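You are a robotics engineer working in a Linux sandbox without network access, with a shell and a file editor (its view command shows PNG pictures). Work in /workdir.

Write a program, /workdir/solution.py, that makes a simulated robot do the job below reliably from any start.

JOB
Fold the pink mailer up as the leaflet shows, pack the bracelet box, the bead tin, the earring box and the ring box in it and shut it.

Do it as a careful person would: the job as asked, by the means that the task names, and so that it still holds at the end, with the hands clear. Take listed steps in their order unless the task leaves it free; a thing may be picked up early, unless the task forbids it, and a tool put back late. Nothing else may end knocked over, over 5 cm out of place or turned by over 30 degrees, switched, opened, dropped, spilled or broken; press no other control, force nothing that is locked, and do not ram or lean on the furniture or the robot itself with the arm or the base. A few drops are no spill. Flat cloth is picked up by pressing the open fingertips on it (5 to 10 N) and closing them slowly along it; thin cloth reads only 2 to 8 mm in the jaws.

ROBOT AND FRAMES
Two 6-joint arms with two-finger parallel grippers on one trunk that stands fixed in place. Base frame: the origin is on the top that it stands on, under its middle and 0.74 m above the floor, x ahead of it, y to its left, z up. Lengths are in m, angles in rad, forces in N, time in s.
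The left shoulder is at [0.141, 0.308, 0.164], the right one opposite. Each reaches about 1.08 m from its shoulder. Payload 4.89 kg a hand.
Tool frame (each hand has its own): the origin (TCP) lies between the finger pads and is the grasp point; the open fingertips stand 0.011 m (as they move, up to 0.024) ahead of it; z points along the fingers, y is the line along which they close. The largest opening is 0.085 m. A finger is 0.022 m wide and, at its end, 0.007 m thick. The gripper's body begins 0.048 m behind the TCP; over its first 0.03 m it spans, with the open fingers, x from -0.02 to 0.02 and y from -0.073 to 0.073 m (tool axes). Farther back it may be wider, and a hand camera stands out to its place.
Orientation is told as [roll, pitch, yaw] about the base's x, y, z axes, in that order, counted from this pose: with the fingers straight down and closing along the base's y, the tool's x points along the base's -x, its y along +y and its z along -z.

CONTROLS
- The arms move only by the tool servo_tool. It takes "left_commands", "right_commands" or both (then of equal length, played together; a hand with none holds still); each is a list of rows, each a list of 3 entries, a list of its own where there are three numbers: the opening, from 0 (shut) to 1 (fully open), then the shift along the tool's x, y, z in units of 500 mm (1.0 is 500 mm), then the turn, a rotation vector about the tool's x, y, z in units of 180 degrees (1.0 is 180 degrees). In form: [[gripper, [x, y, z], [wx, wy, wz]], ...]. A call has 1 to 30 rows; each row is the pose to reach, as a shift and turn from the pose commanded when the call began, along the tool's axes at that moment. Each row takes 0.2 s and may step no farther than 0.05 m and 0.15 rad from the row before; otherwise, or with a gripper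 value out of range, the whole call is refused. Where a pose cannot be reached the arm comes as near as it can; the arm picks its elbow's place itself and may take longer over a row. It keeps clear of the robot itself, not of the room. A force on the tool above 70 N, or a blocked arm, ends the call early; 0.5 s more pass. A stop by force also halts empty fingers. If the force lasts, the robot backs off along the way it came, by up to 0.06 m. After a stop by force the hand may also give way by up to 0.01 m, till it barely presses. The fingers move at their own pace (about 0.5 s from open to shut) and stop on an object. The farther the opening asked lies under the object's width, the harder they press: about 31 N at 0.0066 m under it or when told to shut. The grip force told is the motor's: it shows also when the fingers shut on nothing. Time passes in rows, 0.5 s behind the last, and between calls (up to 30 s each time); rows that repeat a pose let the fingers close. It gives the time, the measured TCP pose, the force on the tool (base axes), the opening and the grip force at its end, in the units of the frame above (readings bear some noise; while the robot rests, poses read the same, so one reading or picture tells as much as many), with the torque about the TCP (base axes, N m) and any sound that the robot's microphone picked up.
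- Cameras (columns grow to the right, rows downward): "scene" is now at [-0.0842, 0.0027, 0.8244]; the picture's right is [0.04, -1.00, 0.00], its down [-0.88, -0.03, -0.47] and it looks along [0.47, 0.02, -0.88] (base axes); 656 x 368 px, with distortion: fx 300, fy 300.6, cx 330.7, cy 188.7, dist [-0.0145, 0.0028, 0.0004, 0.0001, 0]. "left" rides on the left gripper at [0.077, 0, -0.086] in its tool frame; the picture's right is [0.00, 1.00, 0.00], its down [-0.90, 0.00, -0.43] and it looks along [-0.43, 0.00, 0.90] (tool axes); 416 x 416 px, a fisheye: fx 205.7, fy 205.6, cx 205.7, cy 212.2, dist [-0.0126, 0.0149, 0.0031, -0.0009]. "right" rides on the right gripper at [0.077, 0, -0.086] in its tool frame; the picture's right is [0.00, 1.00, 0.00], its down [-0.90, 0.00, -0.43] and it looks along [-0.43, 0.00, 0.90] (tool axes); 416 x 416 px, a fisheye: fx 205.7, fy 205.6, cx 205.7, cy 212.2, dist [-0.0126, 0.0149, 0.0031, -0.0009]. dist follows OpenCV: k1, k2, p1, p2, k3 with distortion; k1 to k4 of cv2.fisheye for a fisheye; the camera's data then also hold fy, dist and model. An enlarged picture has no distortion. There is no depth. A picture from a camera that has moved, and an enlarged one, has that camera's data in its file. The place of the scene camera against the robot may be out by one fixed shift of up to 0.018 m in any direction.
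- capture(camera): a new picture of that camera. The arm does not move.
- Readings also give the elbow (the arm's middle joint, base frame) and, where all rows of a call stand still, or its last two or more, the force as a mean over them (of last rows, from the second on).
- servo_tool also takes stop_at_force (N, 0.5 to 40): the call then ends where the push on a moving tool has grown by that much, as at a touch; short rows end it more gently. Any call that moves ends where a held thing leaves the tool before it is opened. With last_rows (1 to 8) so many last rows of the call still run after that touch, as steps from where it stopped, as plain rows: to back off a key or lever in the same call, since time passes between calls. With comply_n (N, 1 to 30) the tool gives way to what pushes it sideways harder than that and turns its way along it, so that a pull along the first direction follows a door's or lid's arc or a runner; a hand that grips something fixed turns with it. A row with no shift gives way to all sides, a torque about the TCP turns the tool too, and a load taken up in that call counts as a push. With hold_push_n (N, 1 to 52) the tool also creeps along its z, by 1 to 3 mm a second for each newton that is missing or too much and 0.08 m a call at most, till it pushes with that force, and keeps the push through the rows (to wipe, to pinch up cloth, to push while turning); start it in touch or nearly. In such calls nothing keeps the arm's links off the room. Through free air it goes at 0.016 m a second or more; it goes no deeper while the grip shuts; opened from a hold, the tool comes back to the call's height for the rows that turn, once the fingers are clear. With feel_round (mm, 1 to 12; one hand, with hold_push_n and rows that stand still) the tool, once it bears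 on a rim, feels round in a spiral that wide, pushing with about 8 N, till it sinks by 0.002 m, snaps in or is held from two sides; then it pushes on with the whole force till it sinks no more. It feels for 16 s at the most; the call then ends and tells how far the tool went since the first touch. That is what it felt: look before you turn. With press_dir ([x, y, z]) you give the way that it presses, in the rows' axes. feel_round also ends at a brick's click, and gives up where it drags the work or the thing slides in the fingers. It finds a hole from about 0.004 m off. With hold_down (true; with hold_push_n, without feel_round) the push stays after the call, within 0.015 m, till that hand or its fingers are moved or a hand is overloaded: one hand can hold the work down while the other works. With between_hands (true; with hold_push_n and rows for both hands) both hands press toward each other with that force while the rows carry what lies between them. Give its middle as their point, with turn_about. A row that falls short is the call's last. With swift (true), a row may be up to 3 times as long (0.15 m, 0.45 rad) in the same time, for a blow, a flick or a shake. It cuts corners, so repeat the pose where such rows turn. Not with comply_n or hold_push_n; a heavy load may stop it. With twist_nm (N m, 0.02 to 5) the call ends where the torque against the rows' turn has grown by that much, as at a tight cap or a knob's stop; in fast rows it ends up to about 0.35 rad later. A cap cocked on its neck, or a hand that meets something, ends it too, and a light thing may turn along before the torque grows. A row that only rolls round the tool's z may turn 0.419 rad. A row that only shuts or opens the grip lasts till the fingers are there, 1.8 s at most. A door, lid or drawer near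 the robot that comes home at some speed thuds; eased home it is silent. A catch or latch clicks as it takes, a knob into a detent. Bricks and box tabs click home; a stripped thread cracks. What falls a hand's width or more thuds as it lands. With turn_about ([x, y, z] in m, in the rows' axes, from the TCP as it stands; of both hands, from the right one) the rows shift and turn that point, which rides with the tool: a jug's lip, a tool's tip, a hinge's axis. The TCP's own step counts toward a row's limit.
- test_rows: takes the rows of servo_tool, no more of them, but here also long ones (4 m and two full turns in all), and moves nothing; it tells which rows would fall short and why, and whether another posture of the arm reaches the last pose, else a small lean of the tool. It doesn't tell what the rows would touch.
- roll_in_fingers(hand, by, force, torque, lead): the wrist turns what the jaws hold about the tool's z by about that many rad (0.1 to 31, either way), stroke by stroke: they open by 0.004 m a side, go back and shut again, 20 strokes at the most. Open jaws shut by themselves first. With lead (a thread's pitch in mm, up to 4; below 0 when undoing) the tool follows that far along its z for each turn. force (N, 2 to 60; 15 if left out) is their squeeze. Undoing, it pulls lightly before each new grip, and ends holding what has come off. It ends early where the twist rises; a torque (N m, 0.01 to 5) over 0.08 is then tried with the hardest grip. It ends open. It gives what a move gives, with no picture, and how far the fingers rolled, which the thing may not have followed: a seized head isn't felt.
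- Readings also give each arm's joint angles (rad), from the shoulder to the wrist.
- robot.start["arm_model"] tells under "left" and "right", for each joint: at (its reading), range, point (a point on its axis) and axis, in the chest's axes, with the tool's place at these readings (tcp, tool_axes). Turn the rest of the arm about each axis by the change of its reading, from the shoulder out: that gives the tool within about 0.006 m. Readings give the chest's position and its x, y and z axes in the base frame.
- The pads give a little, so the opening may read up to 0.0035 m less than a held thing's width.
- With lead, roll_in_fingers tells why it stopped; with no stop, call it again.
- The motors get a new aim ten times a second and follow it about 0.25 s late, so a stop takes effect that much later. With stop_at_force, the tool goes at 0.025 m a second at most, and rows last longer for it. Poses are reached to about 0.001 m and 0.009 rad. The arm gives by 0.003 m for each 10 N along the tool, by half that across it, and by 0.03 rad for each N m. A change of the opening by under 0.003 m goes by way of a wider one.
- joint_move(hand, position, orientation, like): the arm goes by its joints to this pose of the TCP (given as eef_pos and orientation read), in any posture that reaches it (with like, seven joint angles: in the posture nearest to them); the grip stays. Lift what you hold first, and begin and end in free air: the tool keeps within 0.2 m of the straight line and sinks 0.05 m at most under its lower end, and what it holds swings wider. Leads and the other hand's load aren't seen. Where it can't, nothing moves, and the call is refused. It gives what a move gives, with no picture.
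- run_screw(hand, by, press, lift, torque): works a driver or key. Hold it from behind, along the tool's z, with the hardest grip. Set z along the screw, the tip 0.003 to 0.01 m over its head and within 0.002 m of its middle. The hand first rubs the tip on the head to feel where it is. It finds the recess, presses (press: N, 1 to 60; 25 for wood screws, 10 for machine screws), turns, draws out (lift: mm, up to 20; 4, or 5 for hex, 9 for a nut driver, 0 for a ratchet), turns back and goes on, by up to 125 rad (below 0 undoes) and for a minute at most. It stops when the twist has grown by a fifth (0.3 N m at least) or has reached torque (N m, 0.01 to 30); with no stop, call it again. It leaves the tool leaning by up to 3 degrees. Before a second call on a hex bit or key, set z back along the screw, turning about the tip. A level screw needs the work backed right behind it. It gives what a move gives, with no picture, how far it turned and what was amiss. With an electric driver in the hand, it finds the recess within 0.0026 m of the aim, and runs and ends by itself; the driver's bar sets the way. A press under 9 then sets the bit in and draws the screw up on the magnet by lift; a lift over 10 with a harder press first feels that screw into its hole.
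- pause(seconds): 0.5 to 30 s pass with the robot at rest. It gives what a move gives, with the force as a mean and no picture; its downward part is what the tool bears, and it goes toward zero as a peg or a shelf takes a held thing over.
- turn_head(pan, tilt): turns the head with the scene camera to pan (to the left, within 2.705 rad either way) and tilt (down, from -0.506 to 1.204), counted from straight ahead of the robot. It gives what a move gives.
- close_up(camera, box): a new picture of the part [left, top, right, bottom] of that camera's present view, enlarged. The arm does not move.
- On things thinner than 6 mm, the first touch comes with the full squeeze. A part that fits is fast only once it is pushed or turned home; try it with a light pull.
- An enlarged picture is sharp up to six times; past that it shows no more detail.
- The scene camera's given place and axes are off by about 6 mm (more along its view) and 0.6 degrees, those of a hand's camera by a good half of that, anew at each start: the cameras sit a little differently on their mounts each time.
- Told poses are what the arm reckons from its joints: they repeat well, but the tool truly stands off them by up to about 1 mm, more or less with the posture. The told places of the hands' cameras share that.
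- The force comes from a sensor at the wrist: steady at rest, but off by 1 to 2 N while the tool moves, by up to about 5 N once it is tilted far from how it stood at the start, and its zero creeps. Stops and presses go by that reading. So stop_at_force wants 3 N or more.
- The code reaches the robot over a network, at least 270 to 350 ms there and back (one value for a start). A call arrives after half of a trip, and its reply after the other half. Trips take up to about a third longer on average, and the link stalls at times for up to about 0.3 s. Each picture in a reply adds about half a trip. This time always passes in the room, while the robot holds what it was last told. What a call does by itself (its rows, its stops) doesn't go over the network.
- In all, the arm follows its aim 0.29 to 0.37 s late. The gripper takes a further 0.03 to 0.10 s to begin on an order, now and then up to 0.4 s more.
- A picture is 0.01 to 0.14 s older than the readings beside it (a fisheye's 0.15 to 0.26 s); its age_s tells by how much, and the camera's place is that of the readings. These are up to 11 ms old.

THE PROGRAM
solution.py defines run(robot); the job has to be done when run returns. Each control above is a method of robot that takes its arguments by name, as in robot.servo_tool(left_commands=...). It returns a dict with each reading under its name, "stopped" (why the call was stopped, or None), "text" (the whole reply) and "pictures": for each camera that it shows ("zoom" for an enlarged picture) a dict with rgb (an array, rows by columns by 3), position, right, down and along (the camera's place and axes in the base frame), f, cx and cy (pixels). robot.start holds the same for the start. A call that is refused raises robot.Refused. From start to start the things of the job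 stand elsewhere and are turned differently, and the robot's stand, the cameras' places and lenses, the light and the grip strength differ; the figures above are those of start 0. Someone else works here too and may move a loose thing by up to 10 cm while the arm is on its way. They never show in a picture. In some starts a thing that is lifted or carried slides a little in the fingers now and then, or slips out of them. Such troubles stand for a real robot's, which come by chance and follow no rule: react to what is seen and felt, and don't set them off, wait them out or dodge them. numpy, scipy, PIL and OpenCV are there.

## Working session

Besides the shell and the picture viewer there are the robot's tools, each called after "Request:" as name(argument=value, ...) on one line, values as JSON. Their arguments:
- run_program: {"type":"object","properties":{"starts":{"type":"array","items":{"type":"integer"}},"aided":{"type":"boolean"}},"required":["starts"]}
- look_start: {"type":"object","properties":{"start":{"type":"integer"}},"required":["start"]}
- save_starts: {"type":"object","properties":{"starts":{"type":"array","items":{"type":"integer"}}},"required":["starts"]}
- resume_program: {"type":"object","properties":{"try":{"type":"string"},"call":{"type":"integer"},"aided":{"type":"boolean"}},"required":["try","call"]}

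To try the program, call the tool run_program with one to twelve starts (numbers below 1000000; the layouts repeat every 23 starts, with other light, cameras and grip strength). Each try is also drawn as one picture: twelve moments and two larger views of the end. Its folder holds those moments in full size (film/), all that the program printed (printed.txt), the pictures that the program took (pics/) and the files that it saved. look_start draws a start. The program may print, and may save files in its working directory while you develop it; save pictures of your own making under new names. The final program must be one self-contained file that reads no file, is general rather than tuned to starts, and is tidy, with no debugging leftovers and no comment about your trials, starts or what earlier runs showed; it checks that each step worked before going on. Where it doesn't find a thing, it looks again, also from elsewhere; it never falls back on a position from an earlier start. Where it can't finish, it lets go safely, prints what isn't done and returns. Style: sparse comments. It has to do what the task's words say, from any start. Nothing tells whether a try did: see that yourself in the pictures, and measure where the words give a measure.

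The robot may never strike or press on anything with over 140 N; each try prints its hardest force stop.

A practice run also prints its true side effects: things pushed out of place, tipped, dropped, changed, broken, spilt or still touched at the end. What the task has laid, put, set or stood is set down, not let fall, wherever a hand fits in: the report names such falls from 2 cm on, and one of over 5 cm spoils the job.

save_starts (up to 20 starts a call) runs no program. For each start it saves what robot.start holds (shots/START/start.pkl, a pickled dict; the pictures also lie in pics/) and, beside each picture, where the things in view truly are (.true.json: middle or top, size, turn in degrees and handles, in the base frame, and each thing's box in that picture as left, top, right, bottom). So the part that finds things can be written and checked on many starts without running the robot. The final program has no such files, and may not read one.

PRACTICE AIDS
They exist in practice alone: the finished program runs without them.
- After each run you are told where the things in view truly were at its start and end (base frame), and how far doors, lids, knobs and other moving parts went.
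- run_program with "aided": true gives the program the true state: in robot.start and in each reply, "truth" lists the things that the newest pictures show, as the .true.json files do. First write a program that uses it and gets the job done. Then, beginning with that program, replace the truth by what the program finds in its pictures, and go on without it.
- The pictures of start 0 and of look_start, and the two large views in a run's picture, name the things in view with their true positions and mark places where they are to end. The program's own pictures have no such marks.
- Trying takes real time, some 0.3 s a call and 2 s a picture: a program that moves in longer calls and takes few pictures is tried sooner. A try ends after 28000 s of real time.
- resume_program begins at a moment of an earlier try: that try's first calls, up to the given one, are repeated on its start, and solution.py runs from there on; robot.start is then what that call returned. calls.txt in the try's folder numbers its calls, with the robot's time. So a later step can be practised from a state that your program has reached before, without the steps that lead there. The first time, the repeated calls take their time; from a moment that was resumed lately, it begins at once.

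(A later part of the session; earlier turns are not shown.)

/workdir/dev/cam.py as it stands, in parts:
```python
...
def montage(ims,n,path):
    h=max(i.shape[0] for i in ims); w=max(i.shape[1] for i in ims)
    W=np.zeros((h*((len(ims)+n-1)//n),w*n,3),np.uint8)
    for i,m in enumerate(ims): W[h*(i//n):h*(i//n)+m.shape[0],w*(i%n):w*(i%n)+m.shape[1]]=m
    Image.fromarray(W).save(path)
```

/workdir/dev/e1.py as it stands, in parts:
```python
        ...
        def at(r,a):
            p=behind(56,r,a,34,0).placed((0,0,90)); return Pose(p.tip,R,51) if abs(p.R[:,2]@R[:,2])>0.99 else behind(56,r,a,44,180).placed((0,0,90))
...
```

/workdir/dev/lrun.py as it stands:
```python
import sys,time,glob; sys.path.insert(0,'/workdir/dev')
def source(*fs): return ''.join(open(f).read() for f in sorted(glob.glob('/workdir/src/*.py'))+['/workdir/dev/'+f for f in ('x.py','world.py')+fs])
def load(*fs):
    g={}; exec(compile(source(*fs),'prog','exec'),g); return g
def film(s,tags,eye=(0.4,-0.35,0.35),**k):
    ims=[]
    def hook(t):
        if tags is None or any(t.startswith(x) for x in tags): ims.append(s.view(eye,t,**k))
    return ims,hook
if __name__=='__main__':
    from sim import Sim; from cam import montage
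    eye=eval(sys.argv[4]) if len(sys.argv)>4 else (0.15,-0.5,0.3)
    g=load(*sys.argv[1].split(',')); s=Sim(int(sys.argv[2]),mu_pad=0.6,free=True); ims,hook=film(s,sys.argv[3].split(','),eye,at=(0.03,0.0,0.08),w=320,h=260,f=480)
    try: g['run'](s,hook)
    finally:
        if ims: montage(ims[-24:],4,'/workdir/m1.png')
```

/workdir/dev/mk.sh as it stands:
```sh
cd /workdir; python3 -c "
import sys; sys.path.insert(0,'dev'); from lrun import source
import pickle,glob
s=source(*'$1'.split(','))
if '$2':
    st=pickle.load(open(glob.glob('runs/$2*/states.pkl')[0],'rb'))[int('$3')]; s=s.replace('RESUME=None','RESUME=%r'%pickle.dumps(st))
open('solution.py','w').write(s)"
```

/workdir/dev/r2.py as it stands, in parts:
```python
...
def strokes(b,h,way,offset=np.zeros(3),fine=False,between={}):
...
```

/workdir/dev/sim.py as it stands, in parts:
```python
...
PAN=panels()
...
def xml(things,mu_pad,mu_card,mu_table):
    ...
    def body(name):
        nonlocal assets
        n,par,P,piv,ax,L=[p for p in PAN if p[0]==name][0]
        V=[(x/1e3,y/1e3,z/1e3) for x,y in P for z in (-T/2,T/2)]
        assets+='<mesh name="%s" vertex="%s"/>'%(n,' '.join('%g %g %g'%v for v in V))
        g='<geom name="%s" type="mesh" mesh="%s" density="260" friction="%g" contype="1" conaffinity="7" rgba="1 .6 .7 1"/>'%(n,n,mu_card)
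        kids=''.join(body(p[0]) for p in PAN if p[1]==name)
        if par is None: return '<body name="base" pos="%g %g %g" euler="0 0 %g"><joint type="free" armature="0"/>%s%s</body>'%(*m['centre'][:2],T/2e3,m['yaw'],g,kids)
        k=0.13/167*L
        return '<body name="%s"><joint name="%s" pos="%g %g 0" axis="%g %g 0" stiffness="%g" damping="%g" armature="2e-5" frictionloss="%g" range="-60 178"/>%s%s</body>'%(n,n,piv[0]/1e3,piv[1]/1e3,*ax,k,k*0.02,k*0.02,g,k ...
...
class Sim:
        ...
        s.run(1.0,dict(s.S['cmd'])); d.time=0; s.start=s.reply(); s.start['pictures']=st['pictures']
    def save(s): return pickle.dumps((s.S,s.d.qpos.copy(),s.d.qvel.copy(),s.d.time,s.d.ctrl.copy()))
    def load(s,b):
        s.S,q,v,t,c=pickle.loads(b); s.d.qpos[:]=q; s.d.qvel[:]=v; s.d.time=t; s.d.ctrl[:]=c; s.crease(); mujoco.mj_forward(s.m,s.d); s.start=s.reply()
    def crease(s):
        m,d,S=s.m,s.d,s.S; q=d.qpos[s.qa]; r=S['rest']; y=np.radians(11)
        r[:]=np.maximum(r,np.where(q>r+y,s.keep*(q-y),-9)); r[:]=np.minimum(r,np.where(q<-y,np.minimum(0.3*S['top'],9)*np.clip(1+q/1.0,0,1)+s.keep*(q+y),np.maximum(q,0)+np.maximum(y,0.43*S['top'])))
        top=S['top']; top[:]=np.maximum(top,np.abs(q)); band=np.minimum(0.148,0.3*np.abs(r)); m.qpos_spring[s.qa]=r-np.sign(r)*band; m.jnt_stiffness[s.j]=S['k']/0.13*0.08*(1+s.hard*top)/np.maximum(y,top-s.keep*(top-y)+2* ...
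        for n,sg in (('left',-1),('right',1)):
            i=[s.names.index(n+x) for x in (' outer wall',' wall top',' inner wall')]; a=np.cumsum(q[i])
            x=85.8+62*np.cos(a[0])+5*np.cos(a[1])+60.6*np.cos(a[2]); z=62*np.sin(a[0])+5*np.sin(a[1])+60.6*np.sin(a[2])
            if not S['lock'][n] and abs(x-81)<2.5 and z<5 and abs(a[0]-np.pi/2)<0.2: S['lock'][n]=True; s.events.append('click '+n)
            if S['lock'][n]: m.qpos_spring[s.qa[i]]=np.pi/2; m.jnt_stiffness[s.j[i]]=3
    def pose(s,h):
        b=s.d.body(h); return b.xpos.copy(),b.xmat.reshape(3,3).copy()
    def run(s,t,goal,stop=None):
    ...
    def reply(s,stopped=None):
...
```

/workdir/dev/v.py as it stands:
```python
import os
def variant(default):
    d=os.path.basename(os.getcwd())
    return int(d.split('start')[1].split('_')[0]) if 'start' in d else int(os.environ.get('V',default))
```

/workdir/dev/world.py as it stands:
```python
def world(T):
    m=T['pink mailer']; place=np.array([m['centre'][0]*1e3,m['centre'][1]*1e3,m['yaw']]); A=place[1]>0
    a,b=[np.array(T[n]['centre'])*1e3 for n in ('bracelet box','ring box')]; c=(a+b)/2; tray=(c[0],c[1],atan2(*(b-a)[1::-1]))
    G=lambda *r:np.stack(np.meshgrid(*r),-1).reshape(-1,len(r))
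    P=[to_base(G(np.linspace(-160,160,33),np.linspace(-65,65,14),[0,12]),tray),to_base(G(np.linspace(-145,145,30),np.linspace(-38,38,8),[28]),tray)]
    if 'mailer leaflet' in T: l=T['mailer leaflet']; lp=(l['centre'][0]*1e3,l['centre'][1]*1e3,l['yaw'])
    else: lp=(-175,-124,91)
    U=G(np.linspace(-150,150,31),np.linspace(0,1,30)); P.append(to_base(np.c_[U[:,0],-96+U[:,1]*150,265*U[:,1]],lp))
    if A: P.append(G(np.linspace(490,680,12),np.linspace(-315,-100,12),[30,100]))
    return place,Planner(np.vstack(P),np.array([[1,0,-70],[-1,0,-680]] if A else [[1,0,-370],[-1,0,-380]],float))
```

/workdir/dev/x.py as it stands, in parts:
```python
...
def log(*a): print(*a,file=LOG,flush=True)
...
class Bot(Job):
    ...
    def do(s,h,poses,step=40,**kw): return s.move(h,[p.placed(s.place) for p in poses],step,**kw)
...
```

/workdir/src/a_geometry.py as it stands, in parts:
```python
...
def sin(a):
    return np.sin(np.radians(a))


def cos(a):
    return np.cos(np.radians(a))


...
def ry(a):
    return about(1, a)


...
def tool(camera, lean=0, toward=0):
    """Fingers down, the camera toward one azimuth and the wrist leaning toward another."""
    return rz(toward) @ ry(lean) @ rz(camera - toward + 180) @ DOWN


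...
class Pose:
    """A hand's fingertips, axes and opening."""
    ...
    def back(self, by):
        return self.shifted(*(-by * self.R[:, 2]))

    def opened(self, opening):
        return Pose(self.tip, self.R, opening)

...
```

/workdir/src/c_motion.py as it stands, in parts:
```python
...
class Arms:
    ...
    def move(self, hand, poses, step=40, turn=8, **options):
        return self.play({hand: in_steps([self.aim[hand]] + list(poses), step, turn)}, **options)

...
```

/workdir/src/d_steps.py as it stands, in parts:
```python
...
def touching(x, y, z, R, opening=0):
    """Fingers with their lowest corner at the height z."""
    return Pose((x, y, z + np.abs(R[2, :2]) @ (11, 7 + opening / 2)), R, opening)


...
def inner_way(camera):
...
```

Request:
resume_program(try="026_start14", call=44, aided=true)

```text
start 14: the program ran to its end; ended at 165 s after 11 calls; force stops 0; side effects: order box is still touched; picture: runs/027_start14/film.png
truly, at the start (base frame, m): pink mailer middle [0.221, -0.121, 0.001], turned 57.0 degrees; bracelet box middle [0.244, 0.267, 0.016], turned -96.0 degrees; pink mailer inside top [0.218, -0.119, 0.002], turned 57.0 degrees; bead tin middle [0.167, 0.272, 0.017], turned -99.0 degrees; earring box middle [0.088, 0.279, 0.017], turned -90.0 degrees; ring box middle [0.008, 0.285, 0.017], turned -98.0 degrees; pink mailer right inner wall middle [0.322, 0.032, 0.001], turned to 0.0 degrees (shut 90.0, open 0.0); pink mailer right wall top middle [0.304, 0.005, 0.001], turned to 0.0 degrees (shut 90.0, open 0.0); pink mailer right outer wall middle [0.286, -0.023, 0.001], turned to -0.0 degrees (shut 90.0, open 0.0); pink mailer right front ear middle [0.352, -0.077, 0.001], turned to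 -0.0 degrees (shut 90.0, open 0.0); pink mailer right back ear middle [0.209, 0.017, 0.001], turned to 0.0 degrees (shut 90.0, open 0.0); pink mailer front wall middle [0.294, -0.168, 0.001], turned to 0.0 degrees (shut 90.0, open 0.0); pink mailer right lid wing middle [0.131, 0.059, 0.001], turned to 0.0 degrees (shut 90.0, open 0.0); pink mailer back wall middle [0.148, -0.073, 0.001], turned to -0.0 degrees (shut 90.0, open 0.0); pink mailer lid middle [0.077, -0.026, 0.001], turned to -0.0 degrees (shut 90.0, open 0.0); order tray middle [0.123, 0.276, 0.006], turned -94.0 degrees
truly, at the end (base frame, m): pink mailer middle [0.221, -0.06, 0.001], turned -33.0 degrees; bracelet box middle [0.244, 0.267, 0.016], turned -96.0 degrees; pink mailer inside top [0.223, -0.057, 0.002], turned -33.0 degrees; bead tin middle [0.167, 0.272, 0.017], turned -99.0 degrees; earring box middle [0.088, 0.279, 0.017], turned -90.0 degrees; ring box middle [0.008, 0.285, 0.017], turned -98.0 degrees; pink mailer front wall middle [0.19, -0.109, 0.032], turned to 86.8 degrees (shut 90.0, open 0.0); pink mailer back wall middle [0.254, -0.01, 0.032], turned to 83.6 degrees (shut 90.0, open 0.0); pink mailer tuck flap middle [0.304, 0.066, 0.168], turned to 0.3 degrees (shut 90.0, open 0.0); pink mailer lid middle [0.275, 0.022, 0.105], turned to -33.4 degrees (shut 90.0, open 0.0); pink mailer left front ear middle [0.098, -0.052, 0.03], turned to -7.3 degrees (shut 90.0, open 0.0); pink mailer right front ear middle [0.279, -0.17, 0.03], turned to -7.3 degrees (shut 90.0, open 0.0); pink mailer left outer wall middle [0.123, 0.004, 0.001], turned to 0.0 degrees (shut 90.0, open 0.0); pink mailer right outer wall middle [0.319, -0.124, 0.001], turned to 0.0 degrees (shut 90.0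, open 0.0); pink mailer left back ear middle [0.169, 0.055, 0.029], turned to -20.5 degrees (shut 90.0, open 0.0); pink mailer right back ear middle [0.348, -0.061, 0.029], turned to -20.5 degrees (shut 90.0, open 0.0)
truly, parts that move: pink mailer right inner wall turns from 90 (shut) to 0 (open) degrees: 0 at the start, 0 to 0 on the way, -0 at the end; pink mailer right wall top turns from 90 (shut) to 0 (open) degrees: 0 at the start, 0 to 0 on the way, -0 at the end; pink mailer right outer wall turns from 90 (shut) to 0 (open) degrees: -0 at the start, -0 to -0 on the way, 0 at the end; pink mailer right front ear turns from 90 (shut) to 0 (open) degrees: -0 at the start, -19.9 to -0 on the way, -7.3 at the end; pink mailer right back ear turns from 90 (shut) to 0 (open) degrees: 0 at the start, -41.7 to 0.1 on the way, -20.5 at the end; pink mailer front wall turns from 90 (shut) to 0 (open) degrees: 0 at the start, 0 to 146.4 on the way, 86.8 at the end; pink mailer right lid wing turns from 90 (shut) to 0 (open) degrees: 0 at the start, 0 to 0 on the way, 0 at the end; pink mailer back wall turns from 90 (shut) to 0 (open) degrees: -0 at the start, -0.1 to 153.2 on the way, 83.6 at the end
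```

```bash
cd /workdir && cut -c1-250 runs/027_start14/log.txt; dev/mk.sh v.py,e1.py 026_start12 135
```

```text
44 start t139/0 [0 1 1 0]  | l[-0.8 54.1 40.7] F[1.1 0.6 0.1] w51 r[  0.4 -10.8   5.2] F[-1.7 -4.7 15.2] w0
me [-0.  53.6 40.7] [[ 0.   1.  -0. ]
 [ 0.8 -0.  -0.6]
 [-0.6  0.  -0.8]] helper [  0.  -11.   -0.2] [[ 0.  -1.  -0. ]
 [-0.9  0.   0.3]
 [-0.3  0.  -0.9]]
45 push t140/2 [0 1 1 0]  | l[-0.8 53.9 40.8] F[ 1.2  1.1 -1. ] w51 r[  0.4 -11.1   5.1] F[-1.5 -9.4 24.2] w0
46 do t142/4 [0 1 1 0] bw=117 l=-6 | l[ 0.2 45.7 37.5] F[ 0.2  3.6 -1.2] w51
46 a115 t142/4 [0 1 1 0]  | l[ 0.2 45.7 37.5] F[ 0.2  3.6 -1.2] w51 r[  0.5 -11.    5.1] F[-1.4 -9.5 24.1] w0
47 do t143/8 [0 1 1 0] bw=126 l=-22 | l[-0.  38.9 33.8] F[-0.7  4.9  2. ] w51
47 a126 t143/8 [0 1 1 0]  | l[-0.  38.9 33.8] F[-0.7  4.9  2. ] w51 r[  0.5 -10.9   5.2] F[-1.7 -9.8 23.9] w0
48 do t145/12 [0 1 1 0] bw=134 l=-36 | l[-0.  33.5 29.4] F[0.4 5.8 0.3] w51
48 a134 t145/12 [0 1 1 0]  | l[-0.  33.5 29.4] F[0.4 5.8 0.3] w51 r[  0.4 -10.9   5.2] F[ 0.7 -9.1 24.2] w0
49 do t146/15 [0 1 1 0] bw=141 lbe=-5 l=-46 rbe=-5 | l[ 0.  28.7 26.8] F[-0.6  7.7  1.5] w51
49 a141 t146/15 [0 1 1 0]  | l[ 0.  28.7 26.8] F[-0.6  7.7  1.5] w51 r[  0.5 -10.9   5.2] F[ 0.3 -8.6 23.6] w0
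50 do t148/19 [0 1 1 0] bw=146 lbe=-16 l=-54 rbe=-16 | l[ 0.7 18.8 27.7] F[-0.2  8.8  2.7] w51
50 a147 t148/19 [0 1 1 0]  | l[ 0.7 18.8 27.7] F[-0.2  8.8  2.7] w51 r[  0.5 -10.9   5.2] F[ 0.3 -8.3 23.7] w0
51 do t150/23 [0 1 1 0] bw=149 lbe=-25 l=-58 rbe=-25 | l[ 0.6 13.9 28. ] F[ 1.1 18.1  1.7] w52
51 a152 t150/23 [0 1 1 0]  | l[ 0.6 13.9 28. ] F[ 1.1 18.1  1.7] w52 r[  0.5 -10.9   5.2] F[ 0.4 -8.3 23.9] w0
52 do t151/27 [1 1 1 0] bw=152 lbe=-31 l=-62 rbe=-31 | l[ 0.4 11.9 26.3] F[ 0.5 22.4  2.1] w52
52 a156 t151/27 [1 1 1 0]  | l[ 0.4 11.9 26.3] F[ 0.5 22.4  2.1] w52 r[  0.4 -11.6   5.1] F[ -1.2 -11.3  25.1] w0
54 do t164/52 [0 0 1 0] bw=84 lbe=-20 l=-33 rbe=-20 tf=0 | l[ -0.3 191.3  55. ] F[ 0.1 -0.1 -1.4] w51
54 end t164/52 [0 0 1 0]  | l[ -0.3 191.3  55. ] F[ 0.1 -0.1 -1.4] w51 r[  0.4 -11.9   5. ] F[ -0.8 -10.3  22. ] w0
```

Request:
resume_program(try="026_start12", call=135, aided=true)

```text
start 12: the program ran to its end; ended at 477 s after 23 calls; force stops 0; side effects: none; picture: runs/028_start12/film.png
truly, at the start (base frame, m): pink mailer middle [0.247, -0.132, 0.001], turned 93.0 degrees; bracelet box middle [0.273, 0.222, 0.016], turned -104.0 degrees; pink mailer inside top [0.243, -0.133, 0.002], turned 93.0 degrees; bead tin middle [0.198, 0.238, 0.017], turned -107.0 degrees; earring box middle [0.12, 0.255, 0.017], turned -98.0 degrees; ring box middle [0.042, 0.273, 0.017], turned -106.0 degrees; pink mailer right front ear middle [0.327, -0.02, 0.001], turned to -0.0 degrees (shut 90.0, open 0.0); pink mailer front wall middle [0.334, -0.128, 0.001], turned to 0.0 degrees (shut 90.0, open 0.0); pink mailer right outer wall middle [0.242, -0.016, 0.001], turned to -0.0 degrees (shut 90.0, open 0.0); pink mailer right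 wall top middle [0.24, 0.018, 0.001], turned to 0.0 degrees (shut 90.0, open 0.0); pink mailer left front ear middle [0.338, -0.236, 0.001], turned to -0.0 degrees (shut 90.0, open 0.0); pink mailer right inner wall middle [0.239, 0.051, 0.001], turned to 0.0 degrees (shut 90.0, open 0.0); pink mailer left outer wall middle [0.253, -0.249, 0.001], turned to -0.0 degrees (shut 90.0, open 0.0); pink mailer right back ear middle [0.157, -0.028, 0.001], turned to 0.0 degrees (shut 90.0, open 0.0); pink mailer back wall middle [0.16, -0.137, 0.001], turned to -0.0 degrees (shut 90.0, open 0.0); pink mailer left wall top middle [0.255, -0.283, 0.001], turned to 0.0 degrees (shut 90.0, open 0.0)
truly, at the end (base frame, m): pink mailer middle [0.285, -0.132, 0.001], turned -77.0 degrees; bracelet box middle [0.273, 0.222, 0.016], turned -104.0 degrees; pink mailer inside top [0.289, -0.131, 0.002], turned -77.0 degrees; bead tin middle [0.198, 0.238, 0.017], turned -107.0 degrees; earring box middle [0.12, 0.255, 0.017], turned -98.0 degrees; ring box middle [0.042, 0.273, 0.017], turned -106.0 degrees; pink mailer left inner wall middle [0.263, -0.035, 0.07], turned to 36.0 degrees (shut 90.0, open 0.0); pink mailer left wall top middle [0.257, -0.01, 0.051], turned to 59.6 degrees (shut 90.0, open 0.0); pink mailer right lid wing middle [0.41, -0.207, 0.104], turned to 0.1 degrees (shut 90.0, open 0.0); pink mailer left front ear middle [0.235, -0.057, 0.031], turned to 87.6 degrees (shut 90.0, open 0.0); pink mailer right inner wall middle [0.32, -0.289, 0.062], turned to 1.0 degrees (shut 90.0, open 0.0); pink mailer left outer wall middle [0.262, -0.029, 0.025], turned to 49.8 degrees (shut 90.0, open 0.0); pink mailer right wall top middle [0.315, -0.265, 0.041], turned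 to 1.0 degrees (shut 90.0, open 0.0); pink mailer right back ear middle [0.34, -0.206, 0.035], turned to 87.4 degrees (shut 90.0, open 0.0); pink mailer left lid wing middle [0.366, -0.011, 0.104], turned to 0.2 degrees (shut 90.0, open 0.0); pink mailer right front ear middle [0.272, -0.221, 0.031], turned to 87.8 degrees (shut 90.0, open 0.0)
truly, parts that move: pink mailer right front ear turns from 90 (shut) to 0 (open) degrees: -0 at the start, -23.4 to 147.9 on the way, 87.8 at the end; pink mailer front wall turns from 90 (shut) to 0 (open) degrees: 0 at the start, 0 to 147.6 on the way, 88 at the end; pink mailer right outer wall turns from 90 (shut) to 0 (open) degrees: -0 at the start, -0 to 88.4 on the way, 38.3 at the end; pink mailer right wall top turns from 90 (shut) to 0 (open) degrees: 0 at the start, -0.1 to 10.7 on the way, 1 at the end; pink mailer left front ear turns from 90 (shut) to 0 (open) degrees: -0 at the start, -23.4 to 147.4 on the way, 87.6 at the end; pink mailer right inner wall turns from 90 (shut) to 0 (open) degrees: 0 at the start, -0.1 to 10.2 on the way, 1 at the end; pink mailer left outer wall turns from 90 (shut) to 0 (open) degrees: -0 at the start, -0.1 to 90.4 on the way, 49.8 at the end; pink mailer right back ear turns from 90 (shut) to 0 (open) degrees: 0 at the start, -14.3 to 147.2 on the way, 87.4 at the end
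```

```bash
cd /workdir && cut -c1-250 runs/028_start12/log.txt; ls runs/028_start12/pics
```

```text
136 travel t439/2 [0 0 1 0]  | r[ 91.3  49.8 114.6] F[-0.2 -1.1  0.2] w0
137 travel t442/7 [0 0 1 0]  | l[-261.5   -0.1   93.7] F[ 1.9  0.9 -1.3] w51
138 do t444/9 [0 0 1 0]  | r[83.8 56.9 69.4] F[ 0.3 -1.1  0.4] w0
139 do t445/13 [0 0 1 0]  | r[83.8 56.9 65.2] F[-0.1 -1.   2. ] w0
140 do t447/17 [0 0 1 0] bw=76 | r[83.3 49.7 64.5] F[ 0.7 -0.5  2. ] w0
141 do t448/20 [-1 0 1 0] bw=83 | r[83.7 42.4 62.7] F[-0.2 -0.7  2.1] w0
142 do t450/23 [-1 0 1 0] bw=89 rbe=89 | r[83.2 36.1 60.4] F[ 0.5 -1.1  3. ] w0
143 do t451/26 [-1 0 1 0] bw=91 | r[83.6 33.7 59.2] F[-0.5 -1.8  6.5] w0
144 script t453/31 [0 0 1 0] low=49 | l[-188.4   -0.2   47.6] F[ 0.1  0.5 -1. ] w51
145 script t456/37 [0 1 1 0] liw=3 low=87 lwt=4 | l[-118.5   -0.5   81. ] F[ 0.2  0.1 -1.1] w51
146 script t458/44 [0 0 1 0] lbe=90 lfe=90 liw=11 low=90 lwt=66 | l[-70.    0.1  62.7] F[-0.1 -0.1  0. ] w42
147 script t460/48 [0 0 1 0] liw=22 lwt=93 | l[-70.7  -0.8  45. ] F[0.4 0.5 0.7] w36
148 script t462/54 [0 0 1 0] liw=44 lwt=101 | l[-75.2  -0.3  33.9] F[ 1.  -0.1  1.3] w25
149 script t464/59 [-1 0 1 0] liw=63 | l[-81.5   0.4  33.1] F[ 6.7 -1.1  8.9] w14
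151 script t466/68 [-1 0 1 0]  | l[-81.5   0.4  33.1] F[ 5.8 -1.3 14.5] w14
    > taken
152 script t468/71 [-1 0 1 0]  | l[-81.5   0.4  33.1] F[ 4.4 -2.3 19.6] w14
153 script t469/76 [-1 0 1 0]  | l[-81.4   0.4  33.1] F[ 3.1 -2.8 24.9] w14
154 script t471/80 [-1 0 1 0]  | l[-81.5   0.4  33.1] F[ 1.9 -3.1 30. ] w14
155 script t474/88 [-5 1 5 0]3 lfe=88 liw=36 lwt=60 row=38 | l[-84.5  -0.1  99.3] F[0.2 0.1 0. ] w25
156 do t476/91 [-5 2 1 0] lbe=87 low=50 rbe=87 | r[ 92.1  25.1 116.5] F[ 0.4 -1.1 -0.4] w0
183_left.json
183_left.png
191_left.json
191_left.png
192_zoom.json
192_zoom.png
```

```bash
cd /workdir && diff dev/sim.py dev/sim_tabs.py | cut -c1-260 | head -20; dev/py - <<'EOF'
import numpy as np,cv2
from cam import *
o=np.load('/workdir/dev/ortho.npy'); print(o.shape,o.dtype,o.max())
a=load('runs/028_start12/pics/183_left.png')['rgb']; b=load('runs/028_start12/pics/191_left.png')['rgb']; c=load('runs/028_start12/pics/192_zoom.png')['rgb']
if o.max()<=1.01: o=o*255
o=np.clip(o,0,255).astype(np.uint8)
if o.ndim==2: o=np.dstack([o]*3)
montage([cv2.resize(a,None,fx=1.5,fy=1.5),cv2.resize(b,None,fx=1.5,fy=1.5),c,cv2.resize(o,None,fx=620/max(o.shape),fy=620/max(o.shape),interpolation=cv2.INTER_AREA)],2,'m1.png')
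EOF
```

```text
20c20
<             (n+' outer wall','base',f([(85.8,-53),(100,-56.6),(147.8,-56.6),(147.8,56.6),(100,56.6),(85.8,53)]),(s*85.8,0),(0,-s),112),
---
>             (n+' outer wall','base',f([(85.8,-56.6),(147.8,-56.6),(147.8,56.6),(85.8,56.6)]),(s*85.8,0),(0,-s),112),
22c22
<             (n+' inner wall',n+' wall top',f([(152.8,-54.5),(213.4,-52),(213.4,52),(152.8,54.5)]),(s*152.8,0),(0,-s),110)]
---
>             (n+' inner wall',n+' wall top',f([(152.8,-54.5),(215.2,-52),(215.2,52),(152.8,54.5)]),(s*152.8,0),(0,-s),110)]
61c61
<     return f'''<mujoco><option timestep="0.001" integrator="implicitfast" cone="elliptic" impratio="5" noslip_iterations="4"><flag multiccd="enable"/></option>
---
>     return f'''<mujoco><option timestep="0.001" integrator="implicitfast" cone="elliptic" impratio="5"><flag multiccd="enable"/></option>
83c83
<     def __init__(s,start=12,mailer=None,free=False,mu_pad=1.2,mu_card=0.6,mu_table=0.7,keep=0.57,stiff=1.0,rev=25,hard=0.12):
---
>     def __init__(s,start=12,mailer=None,free=False,mu_pad=1.2,mu_card=0.6,mu_table=0.8,keep=0.57,stiff=1.0,rev=25,hard=0.3):
107c107
<         top=S['top']; top[:]=np.maximum(top,np.abs(q)); band=np.minimum(0.148,0.3*np.abs(r)); m.qpos_spring[s.qa]=r-np.sign(r)*band; m.jnt_stiffness[s.j]=S['k']/0.13*0.08*(1+s.hard*top)/np.maximum(y,top-s.keep*(top-y)+2*band); m.dof_frictionloss[m.jnt_dofadr
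---
>         top=S['top']; top[:]=np.maximum(top,np.abs(q)); m.qpos_spring[s.qa]=r; m.jnt_stiffness[s.j]=S['k']/0.13*0.08*(1+s.hard*top)/np.maximum(y,top-s.keep*(top-y))
(1434, 1534, 3) uint8 234
```

View /workdir/m1.png

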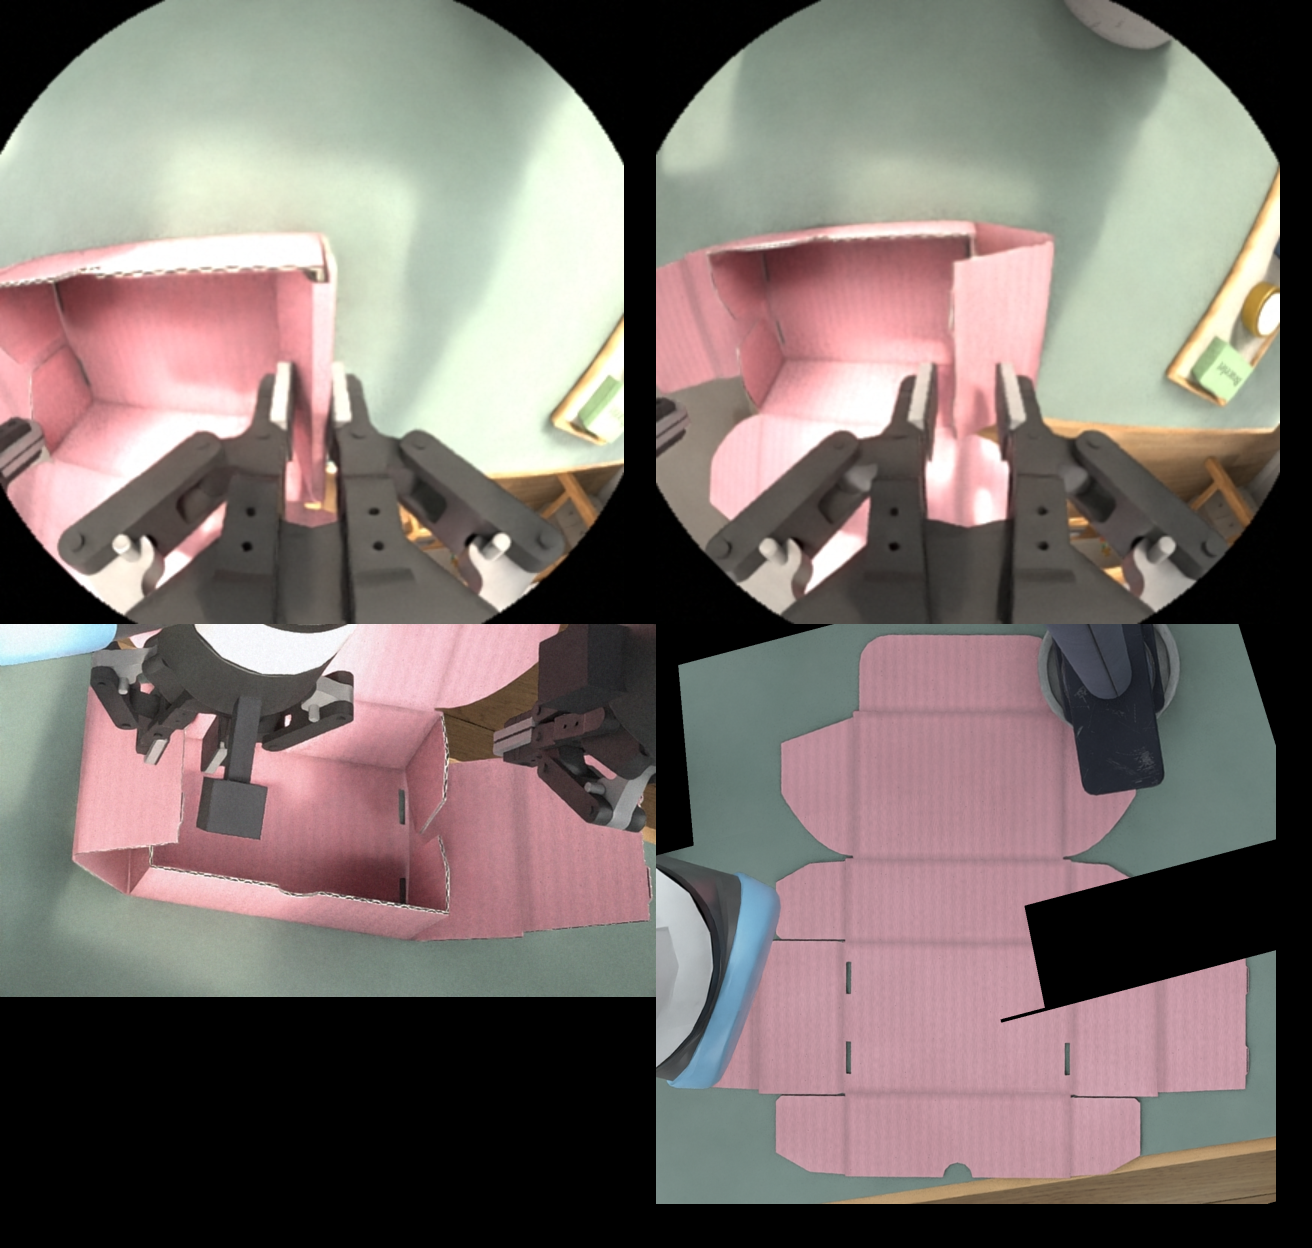

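```bash
cd /workdir
python3 - <<'EOF'
s=open('dev/sim.py').read()
s=s.replace("""        kids=''.join(body(p[0]) for p in PAN if p[1]==name)
""","""        if 'inner' in n: g+=''.join('<geom name="%s tab%d" type="box" pos="%g %g 0" size=".0025 .011 .00085" mass="1e-5" friction="%g" contype="8" conaffinity="0" rgba="1 .3 .3 1"/>'%(n,k,np.sign(P[0][0])*.2125,k*.029,mu_card) for k in (1,-1))
        if par is None: g+='<geom name="floor" type="box" pos="0 0 -.002" size=".0795 .056 .00285" mass="1e-5" friction="%g" contype="0" conaffinity="8" rgba="1 .6 .7 1"/>'%mu_card
        kids=''.join(body(p[0]) for p in PAN if p[1]==name)
""")
s=s.replace("if not S['lock'][n] and abs(x-81)<2.5 and z<5 and","if not S['lock'][n] and abs(x-81)<1.0 and z<2.3 and")
s=s.replace("""    def save(s):""","""    def preset(s,**folds):
        \"\"\"name=(max, now)\"\"\"
        for n,(top,now) in folds.items():
            i=[''.join(w[0] for w in x.split()) for x in s.names].index(n); s.S['top'][i]=np.radians(abs(top)); s.S['rest'][i]=np.sign(top)*np.radians(max(0,0.64*(abs(top)-9.5))); s.d.qpos[s.qa[i]]=np.radians(now)
            if n in('liw','riw') and now==90: s.S['lock']['left' if n[0]=='l' else 'right']=True
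        s.run(1.0,dict(s.S['cmd'])); s.start=s.reply()
    def put(s,h,pose):
        p=pose.tcp/1000; R=pose.R; a=s.m.joint(h).qposadr[0]; s.d.qpos[a:a+3]=p; s.d.qpos[a+3:a+7]=Rot.from_matrix(R).as_quat(scalar_first=True)
        s.S['cmd'][h]=(p,R); s.S['f'][h]=(p.copy(),R.copy()); s.S['g'][h]=pose.opening/85
    def save(s):""")
open('dev/sim.py','w').write(s)
EOF
cat > dev/loc.py <<'EOF'
"""local trials from a preset state; the mailer lies at the origin"""
from lrun import *; from sim import Sim; from cam import montage
G=load(); globals().update(G)
EARS=dict(fw=(146,87),bw=(146,72),l=(-57,-29),rfe=(147,87),lfe=(147,87),rbe=(147,87),lbe=(147,87),row=(88,42),low=(88,42))
LOCKED=dict(EARS,fw=(146,89),bw=(146,88),row=(90,90),low=(90,90),rwt=(100,90),lwt=(100,90),riw=(110,90),liw=(110,90))
def bot(state,left,right,tags=None,eye=(0.15,-0.5,0.3),at=(0.03,0,0.08),**k):
    s=Sim(12,mailer=(0,0,0),free=True,**k)
    for h,p in (('left',left),('right',right)): s.put(h,p.at(500))
    s.run(0.8,dict(s.S['cmd'])); s.preset(**state)
    for h,p in (('left',left),('right',right)): s.put(h,p)
    s.run(0.3,dict(s.S['cmd'])); s.start=s.reply()
    b=Bot(s); b.place=np.zeros(3); b.ims,b.hook=film(s,tags,eye,at=at,w=320,h=260,f=480); b.keep=lambda:None
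    b.aim={'left':left,'right':right}
    return b
EOF
cat > dev/l1.py <<'EOF'
from loc import *
ear=lambda th,d=20,h=58.6:np.array([-83.5,56+h*cos(th)-d*sin(th),0.9+h*sin(th)+d*cos(th)])
R=tool(180,12,225)
fin=lambda th,dz:touching(*(ear(th)+(0,0,dz)),R)
def outer(z,w,lean,camera=-90,x=86.8):
    "jaws placed by the outer pad touching the top of the outer wall; z of the inner tip"
    Rl=ry(lean); s=(62-z-w*sin(-lean))/cos(lean)
    return Pose(np.array([x,0,62])+Rl@(-w/2,0,-s),tool(camera,lean,0),w)
for V in sys.argv[1:]:
  for mu in (0.9,):
    log('=====',V,mu)
    way=inner_way(-90)
    b=bot(EARS,fin(70,0).back(30),way.poses[0],mu_pad=mu,eye=(0.07,-0.4,0.1),at=(0.06,0,0.06))
    b.do('left',[fin(70,4),fin(70,-1),fin(84,-2),fin(92,-4)],4)
    if V=='old':
        for s in way.strokes[:-1]: b.move('right',s.poses,s.step)
    else:
        for s in way.strokes[:4]: b.move('right',s.poses,s.step)
        z,lean=eval(V)
        for p in (outer(z+10,44,lean),outer(z,38,lean),outer(z,26,lean*.7),outer(z,16,lean*.35),outer(z,9,lean*.1),Pose((83.3,0,z+2),tool(-90))): b.move('right',2*[p],5)
    p=b.aim['right'].opened(25); b.move('right',[p,p,p.at(100)],25)
    montage(b.ims[-12:],4,'/workdir/m1.png')
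EOF
time dev/py dev/l1.py old "(22,-12)"; cut -c1-200 log.txt
```

```text
===== old 0.9
1 do t6/1 [2 2 3 2]2 bw=91 fw=87 lbe=88 lfe=87 low=40 l=-27 rbe=89 rfe=87 row=42 | l[-83.5  34.3  59.1] F[0.5 2.2 6.1] w0
2 <module> t8/1 [1 2 1 2] riw=2 row=48 rwt=2 | r[187.9  -0.   48. ] F[1.5 0.  1.6] w50
    > touch right back/right inner wall, right heel/right inner wall
3 <module> t10/1 [1 3 1 2] rfe=89 row=88 rwt=4 | r[117.7  -0.   81.4] F[ 0.5 -0.1 -0.1] w50
    > touch right back/right inner wall, right heel/right inner wall
4 <module> t12/2 [1 3 1 2] riw=10 row=90 rwt=68 | r[69.3 -0.1 63.5] F[ 1.5 -0.3  1.1] w42
    > touch right back/right inner wall
5 <module> t14/2 [1 3 1 2] riw=49 | r[69.8 -0.  45.7] F[ 2.4 -0.2  0.9] w36
6 <module> t15/3 [0 3 1 2] lbe=91 riw=80 | r[74.3  0.  34.3] F[-0.5  0.2  1.8] w25
7 <module> t17/3 [-2 2 1 2] lbe=94 l=-25 riw=121 rwt=59 | r[82.6 -0.7 32.1] F[-4.4 -5.   8. ] w5
8 <module> t19/4 [1 4 1 3] lbe=89 l=-23 riw=63 row=44 rwt=35 | r[ 83.3  -0.  100. ] F[0. 0. 0.] w25
===== (22,-12) 0.9
1 do t6/1 [2 2 3 2]2 bw=91 fw=87 lbe=88 lfe=87 low=40 l=-27 rbe=89 rfe=87 row=42 | l[-83.5  34.3  59.1] F[0.5 2.2 6.1] w0
2 <module> t8/1 [1 2 1 2] riw=2 row=48 rwt=2 | r[187.9  -0.   48. ] F[1.5 0.  1.6] w50
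    > touch right back/right inner wall, right heel/right inner wall
3 <module> t10/1 [1 3 1 2] rfe=89 row=88 rwt=4 | r[117.7  -0.   81.4] F[ 0.5 -0.1 -0.1] w50
    > touch right back/right inner wall, right heel/right inner wall
4 <module> t12/2 [1 3 1 2] riw=10 row=90 rwt=68 | r[69.3 -0.1 63.5] F[ 1.5 -0.3  1.1] w42
    > touch right back/right inner wall
5 <module> t14/2 [1 3 1 2] riw=49 | r[69.8 -0.  45.7] F[ 2.4 -0.2  0.9] w36
6 <module> t15/3 [1 3 1 2] riw=65 rwt=70 | r[69.9 -0.1 36.7] F[ 1.3 -0.5  0.5] w44
7 <module> t17/3 [0 3 1 2] lbe=90 riw=72 rwt=78 | r[75.1 -0.  26. ] F[ 0.6 -0.4  0.3] w38
8 <module> t18/3 [-0 3 1 2] lbe=92 riw=83 | r[79.1 -0.  23.8] F[-1.  -0.2 -0.4] w26
9 <module> t20/4 [-1 3 1 2] riw=92 rwt=80 | r[81.4 -0.  22.4] F[-1.3 -0.1 -0.6] w16
10 <module> t21/4 [-1 3 1 2] lbe=93 riw=102 rwt=78 | r[82.9 -0.  21.9] F[-1.3 -0.1 -0.6] w9
11 <module> t23/4 [-1 2 2 2]1 riw=108 rwt=73 | r[82.9 -0.5 23.4] F[-2.2 -3.3 -1.2] w6
12 <module> t25/5 [1 4 1 3] lbe=89 l=-23 riw=55 row=44 rwt=40 | r[ 83.3  -0.  100. ] F[0. 0. 0.] w25
real	0m10.746s
user	0m10.482s
sys	0m0.128s
```

```bash
cd /workdir && sed -i 's/^EAR=.*/EAR=[(83.5,57.4),(131,57.6),(135,62),(135,100),(110,112),(83.5,115)]/' dev/sim.py && sed -i "s/fw=(146,87)/fw=(150,89)/" dev/loc.py && time dev/py dev/l1.py old "(22,-12)"; grep -v touch log.txt | cut -c1-200
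```

```text
===== old 0.9
1 do t6/1 [4 7 1 3] bw=80 fw=89 lbe=84 lfe=87 low=42 l=-27 rbe=87 rfe=87 row=36 | l[-83.6  33.7  58.5] F[-0.2 -1.1  3.6] w0
2 <module> t8/1 [5 9 1 4] low=39 l=-25 riw=10 row=42 rwt=10 | r[188.3  -0.1  48.6] F[ 2.6 -0.6  3.3] w50
3 <module> t10/1 [4 11 5 4]2 bw=83 lbe=89 low=38 rbe=89 rfe=89 riw=4 row=89 rwt=4 | r[117.8  -0.   81.5] F[ 0.6 -0.2  0.1] w50
4 <module> t12/2 [-3 7 1 1] lbe=92 riw=10 row=91 rwt=65 | r[69.1  0.  63.6] F[-0.1  0.1  1.8] w42
5 <module> t14/2 [-3 7 1 1] rwt=104 | r[69.4  0.  45.9] F[-0.2  0.1  2. ] w36
6 <module> t15/2 [-3 7 1 1] riw=35 row=88 rwt=113 | r[74.3  0.1 34.5] F[-0.7  0.2  2.1] w25
7 <module> t17/3 [1 8 1 0] lbe=88 low=40 riw=67 rwt=101 | r[82.2 -0.4 33.7] F[-3.8 -2.3 14.1] w12
8 <module> t19/3 [2 9 1 1]  | r[ 83.3   0.  100. ] F[-0. -0.  0.] w25
===== (22,-12) 0.9
1 do t6/1 [4 7 1 3] bw=80 fw=89 lbe=84 lfe=87 low=42 l=-27 rbe=87 rfe=87 row=36 | l[-83.6  33.7  58.5] F[-0.2 -1.1  3.6] w0
2 <module> t8/1 [5 9 1 4] low=39 l=-25 riw=10 row=42 rwt=10 | r[188.3  -0.1  48.6] F[ 2.6 -0.6  3.3] w50
3 <module> t10/1 [4 11 5 4]2 bw=83 lbe=89 low=38 rbe=89 rfe=89 riw=4 row=89 rwt=4 | r[117.8  -0.   81.5] F[ 0.6 -0.2  0.1] w50
4 <module> t12/1 [-3 7 1 1] lbe=92 riw=10 row=91 rwt=65 | r[69.1  0.  63.6] F[-0.1  0.1  1.8] w42
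5 <module> t14/2 [-3 7 1 1] rwt=104 | r[69.4  0.  45.9] F[-0.2  0.1  2. ] w36
6 <module> t15/2 [-3 8 1 1] fw=88 riw=23 row=88 rwt=112 | r[69.6  0.1 37. ] F[-0.1  0.2  1.6] w44
7 <module> t17/2 [-3 8 1 1] riw=40 | r[74.9  0.  26.3] F[-0.7  0.2  1.2] w38
8 <module> t18/3 [-2 8 1 1] lbe=89 riw=50 | r[79.1  0.  24.2] F[-1.   0.2  0.9] w26
9 <module> t20/3 [-0 9 1 0] lbe=86 low=40 riw=80 rwt=90 | r[81.4 -0.1 23.8] F[-1.1 -0.9  4.1] w17
10 <module> t21/3 [0 9 1 0] riw=96 row=90 rwt=81 | r[82.9 -0.1 23.4] F[-0.5 -0.7  4.7] w10
11 <module> t23/3 [-0 9 1 0] bw=80 riw=91 rwt=90 | r[83.3 -0.  23.7] F[-0.  -0.1 -0.1] w6
    > click right
12 <module> t25/4 [0 10 1 1] lbe=81 | r[ 83.3  -0.  100. ] F[-0.  0. -0.] w25
real	0m8.614s
user	0m8.552s
sys	0m0.060s
```

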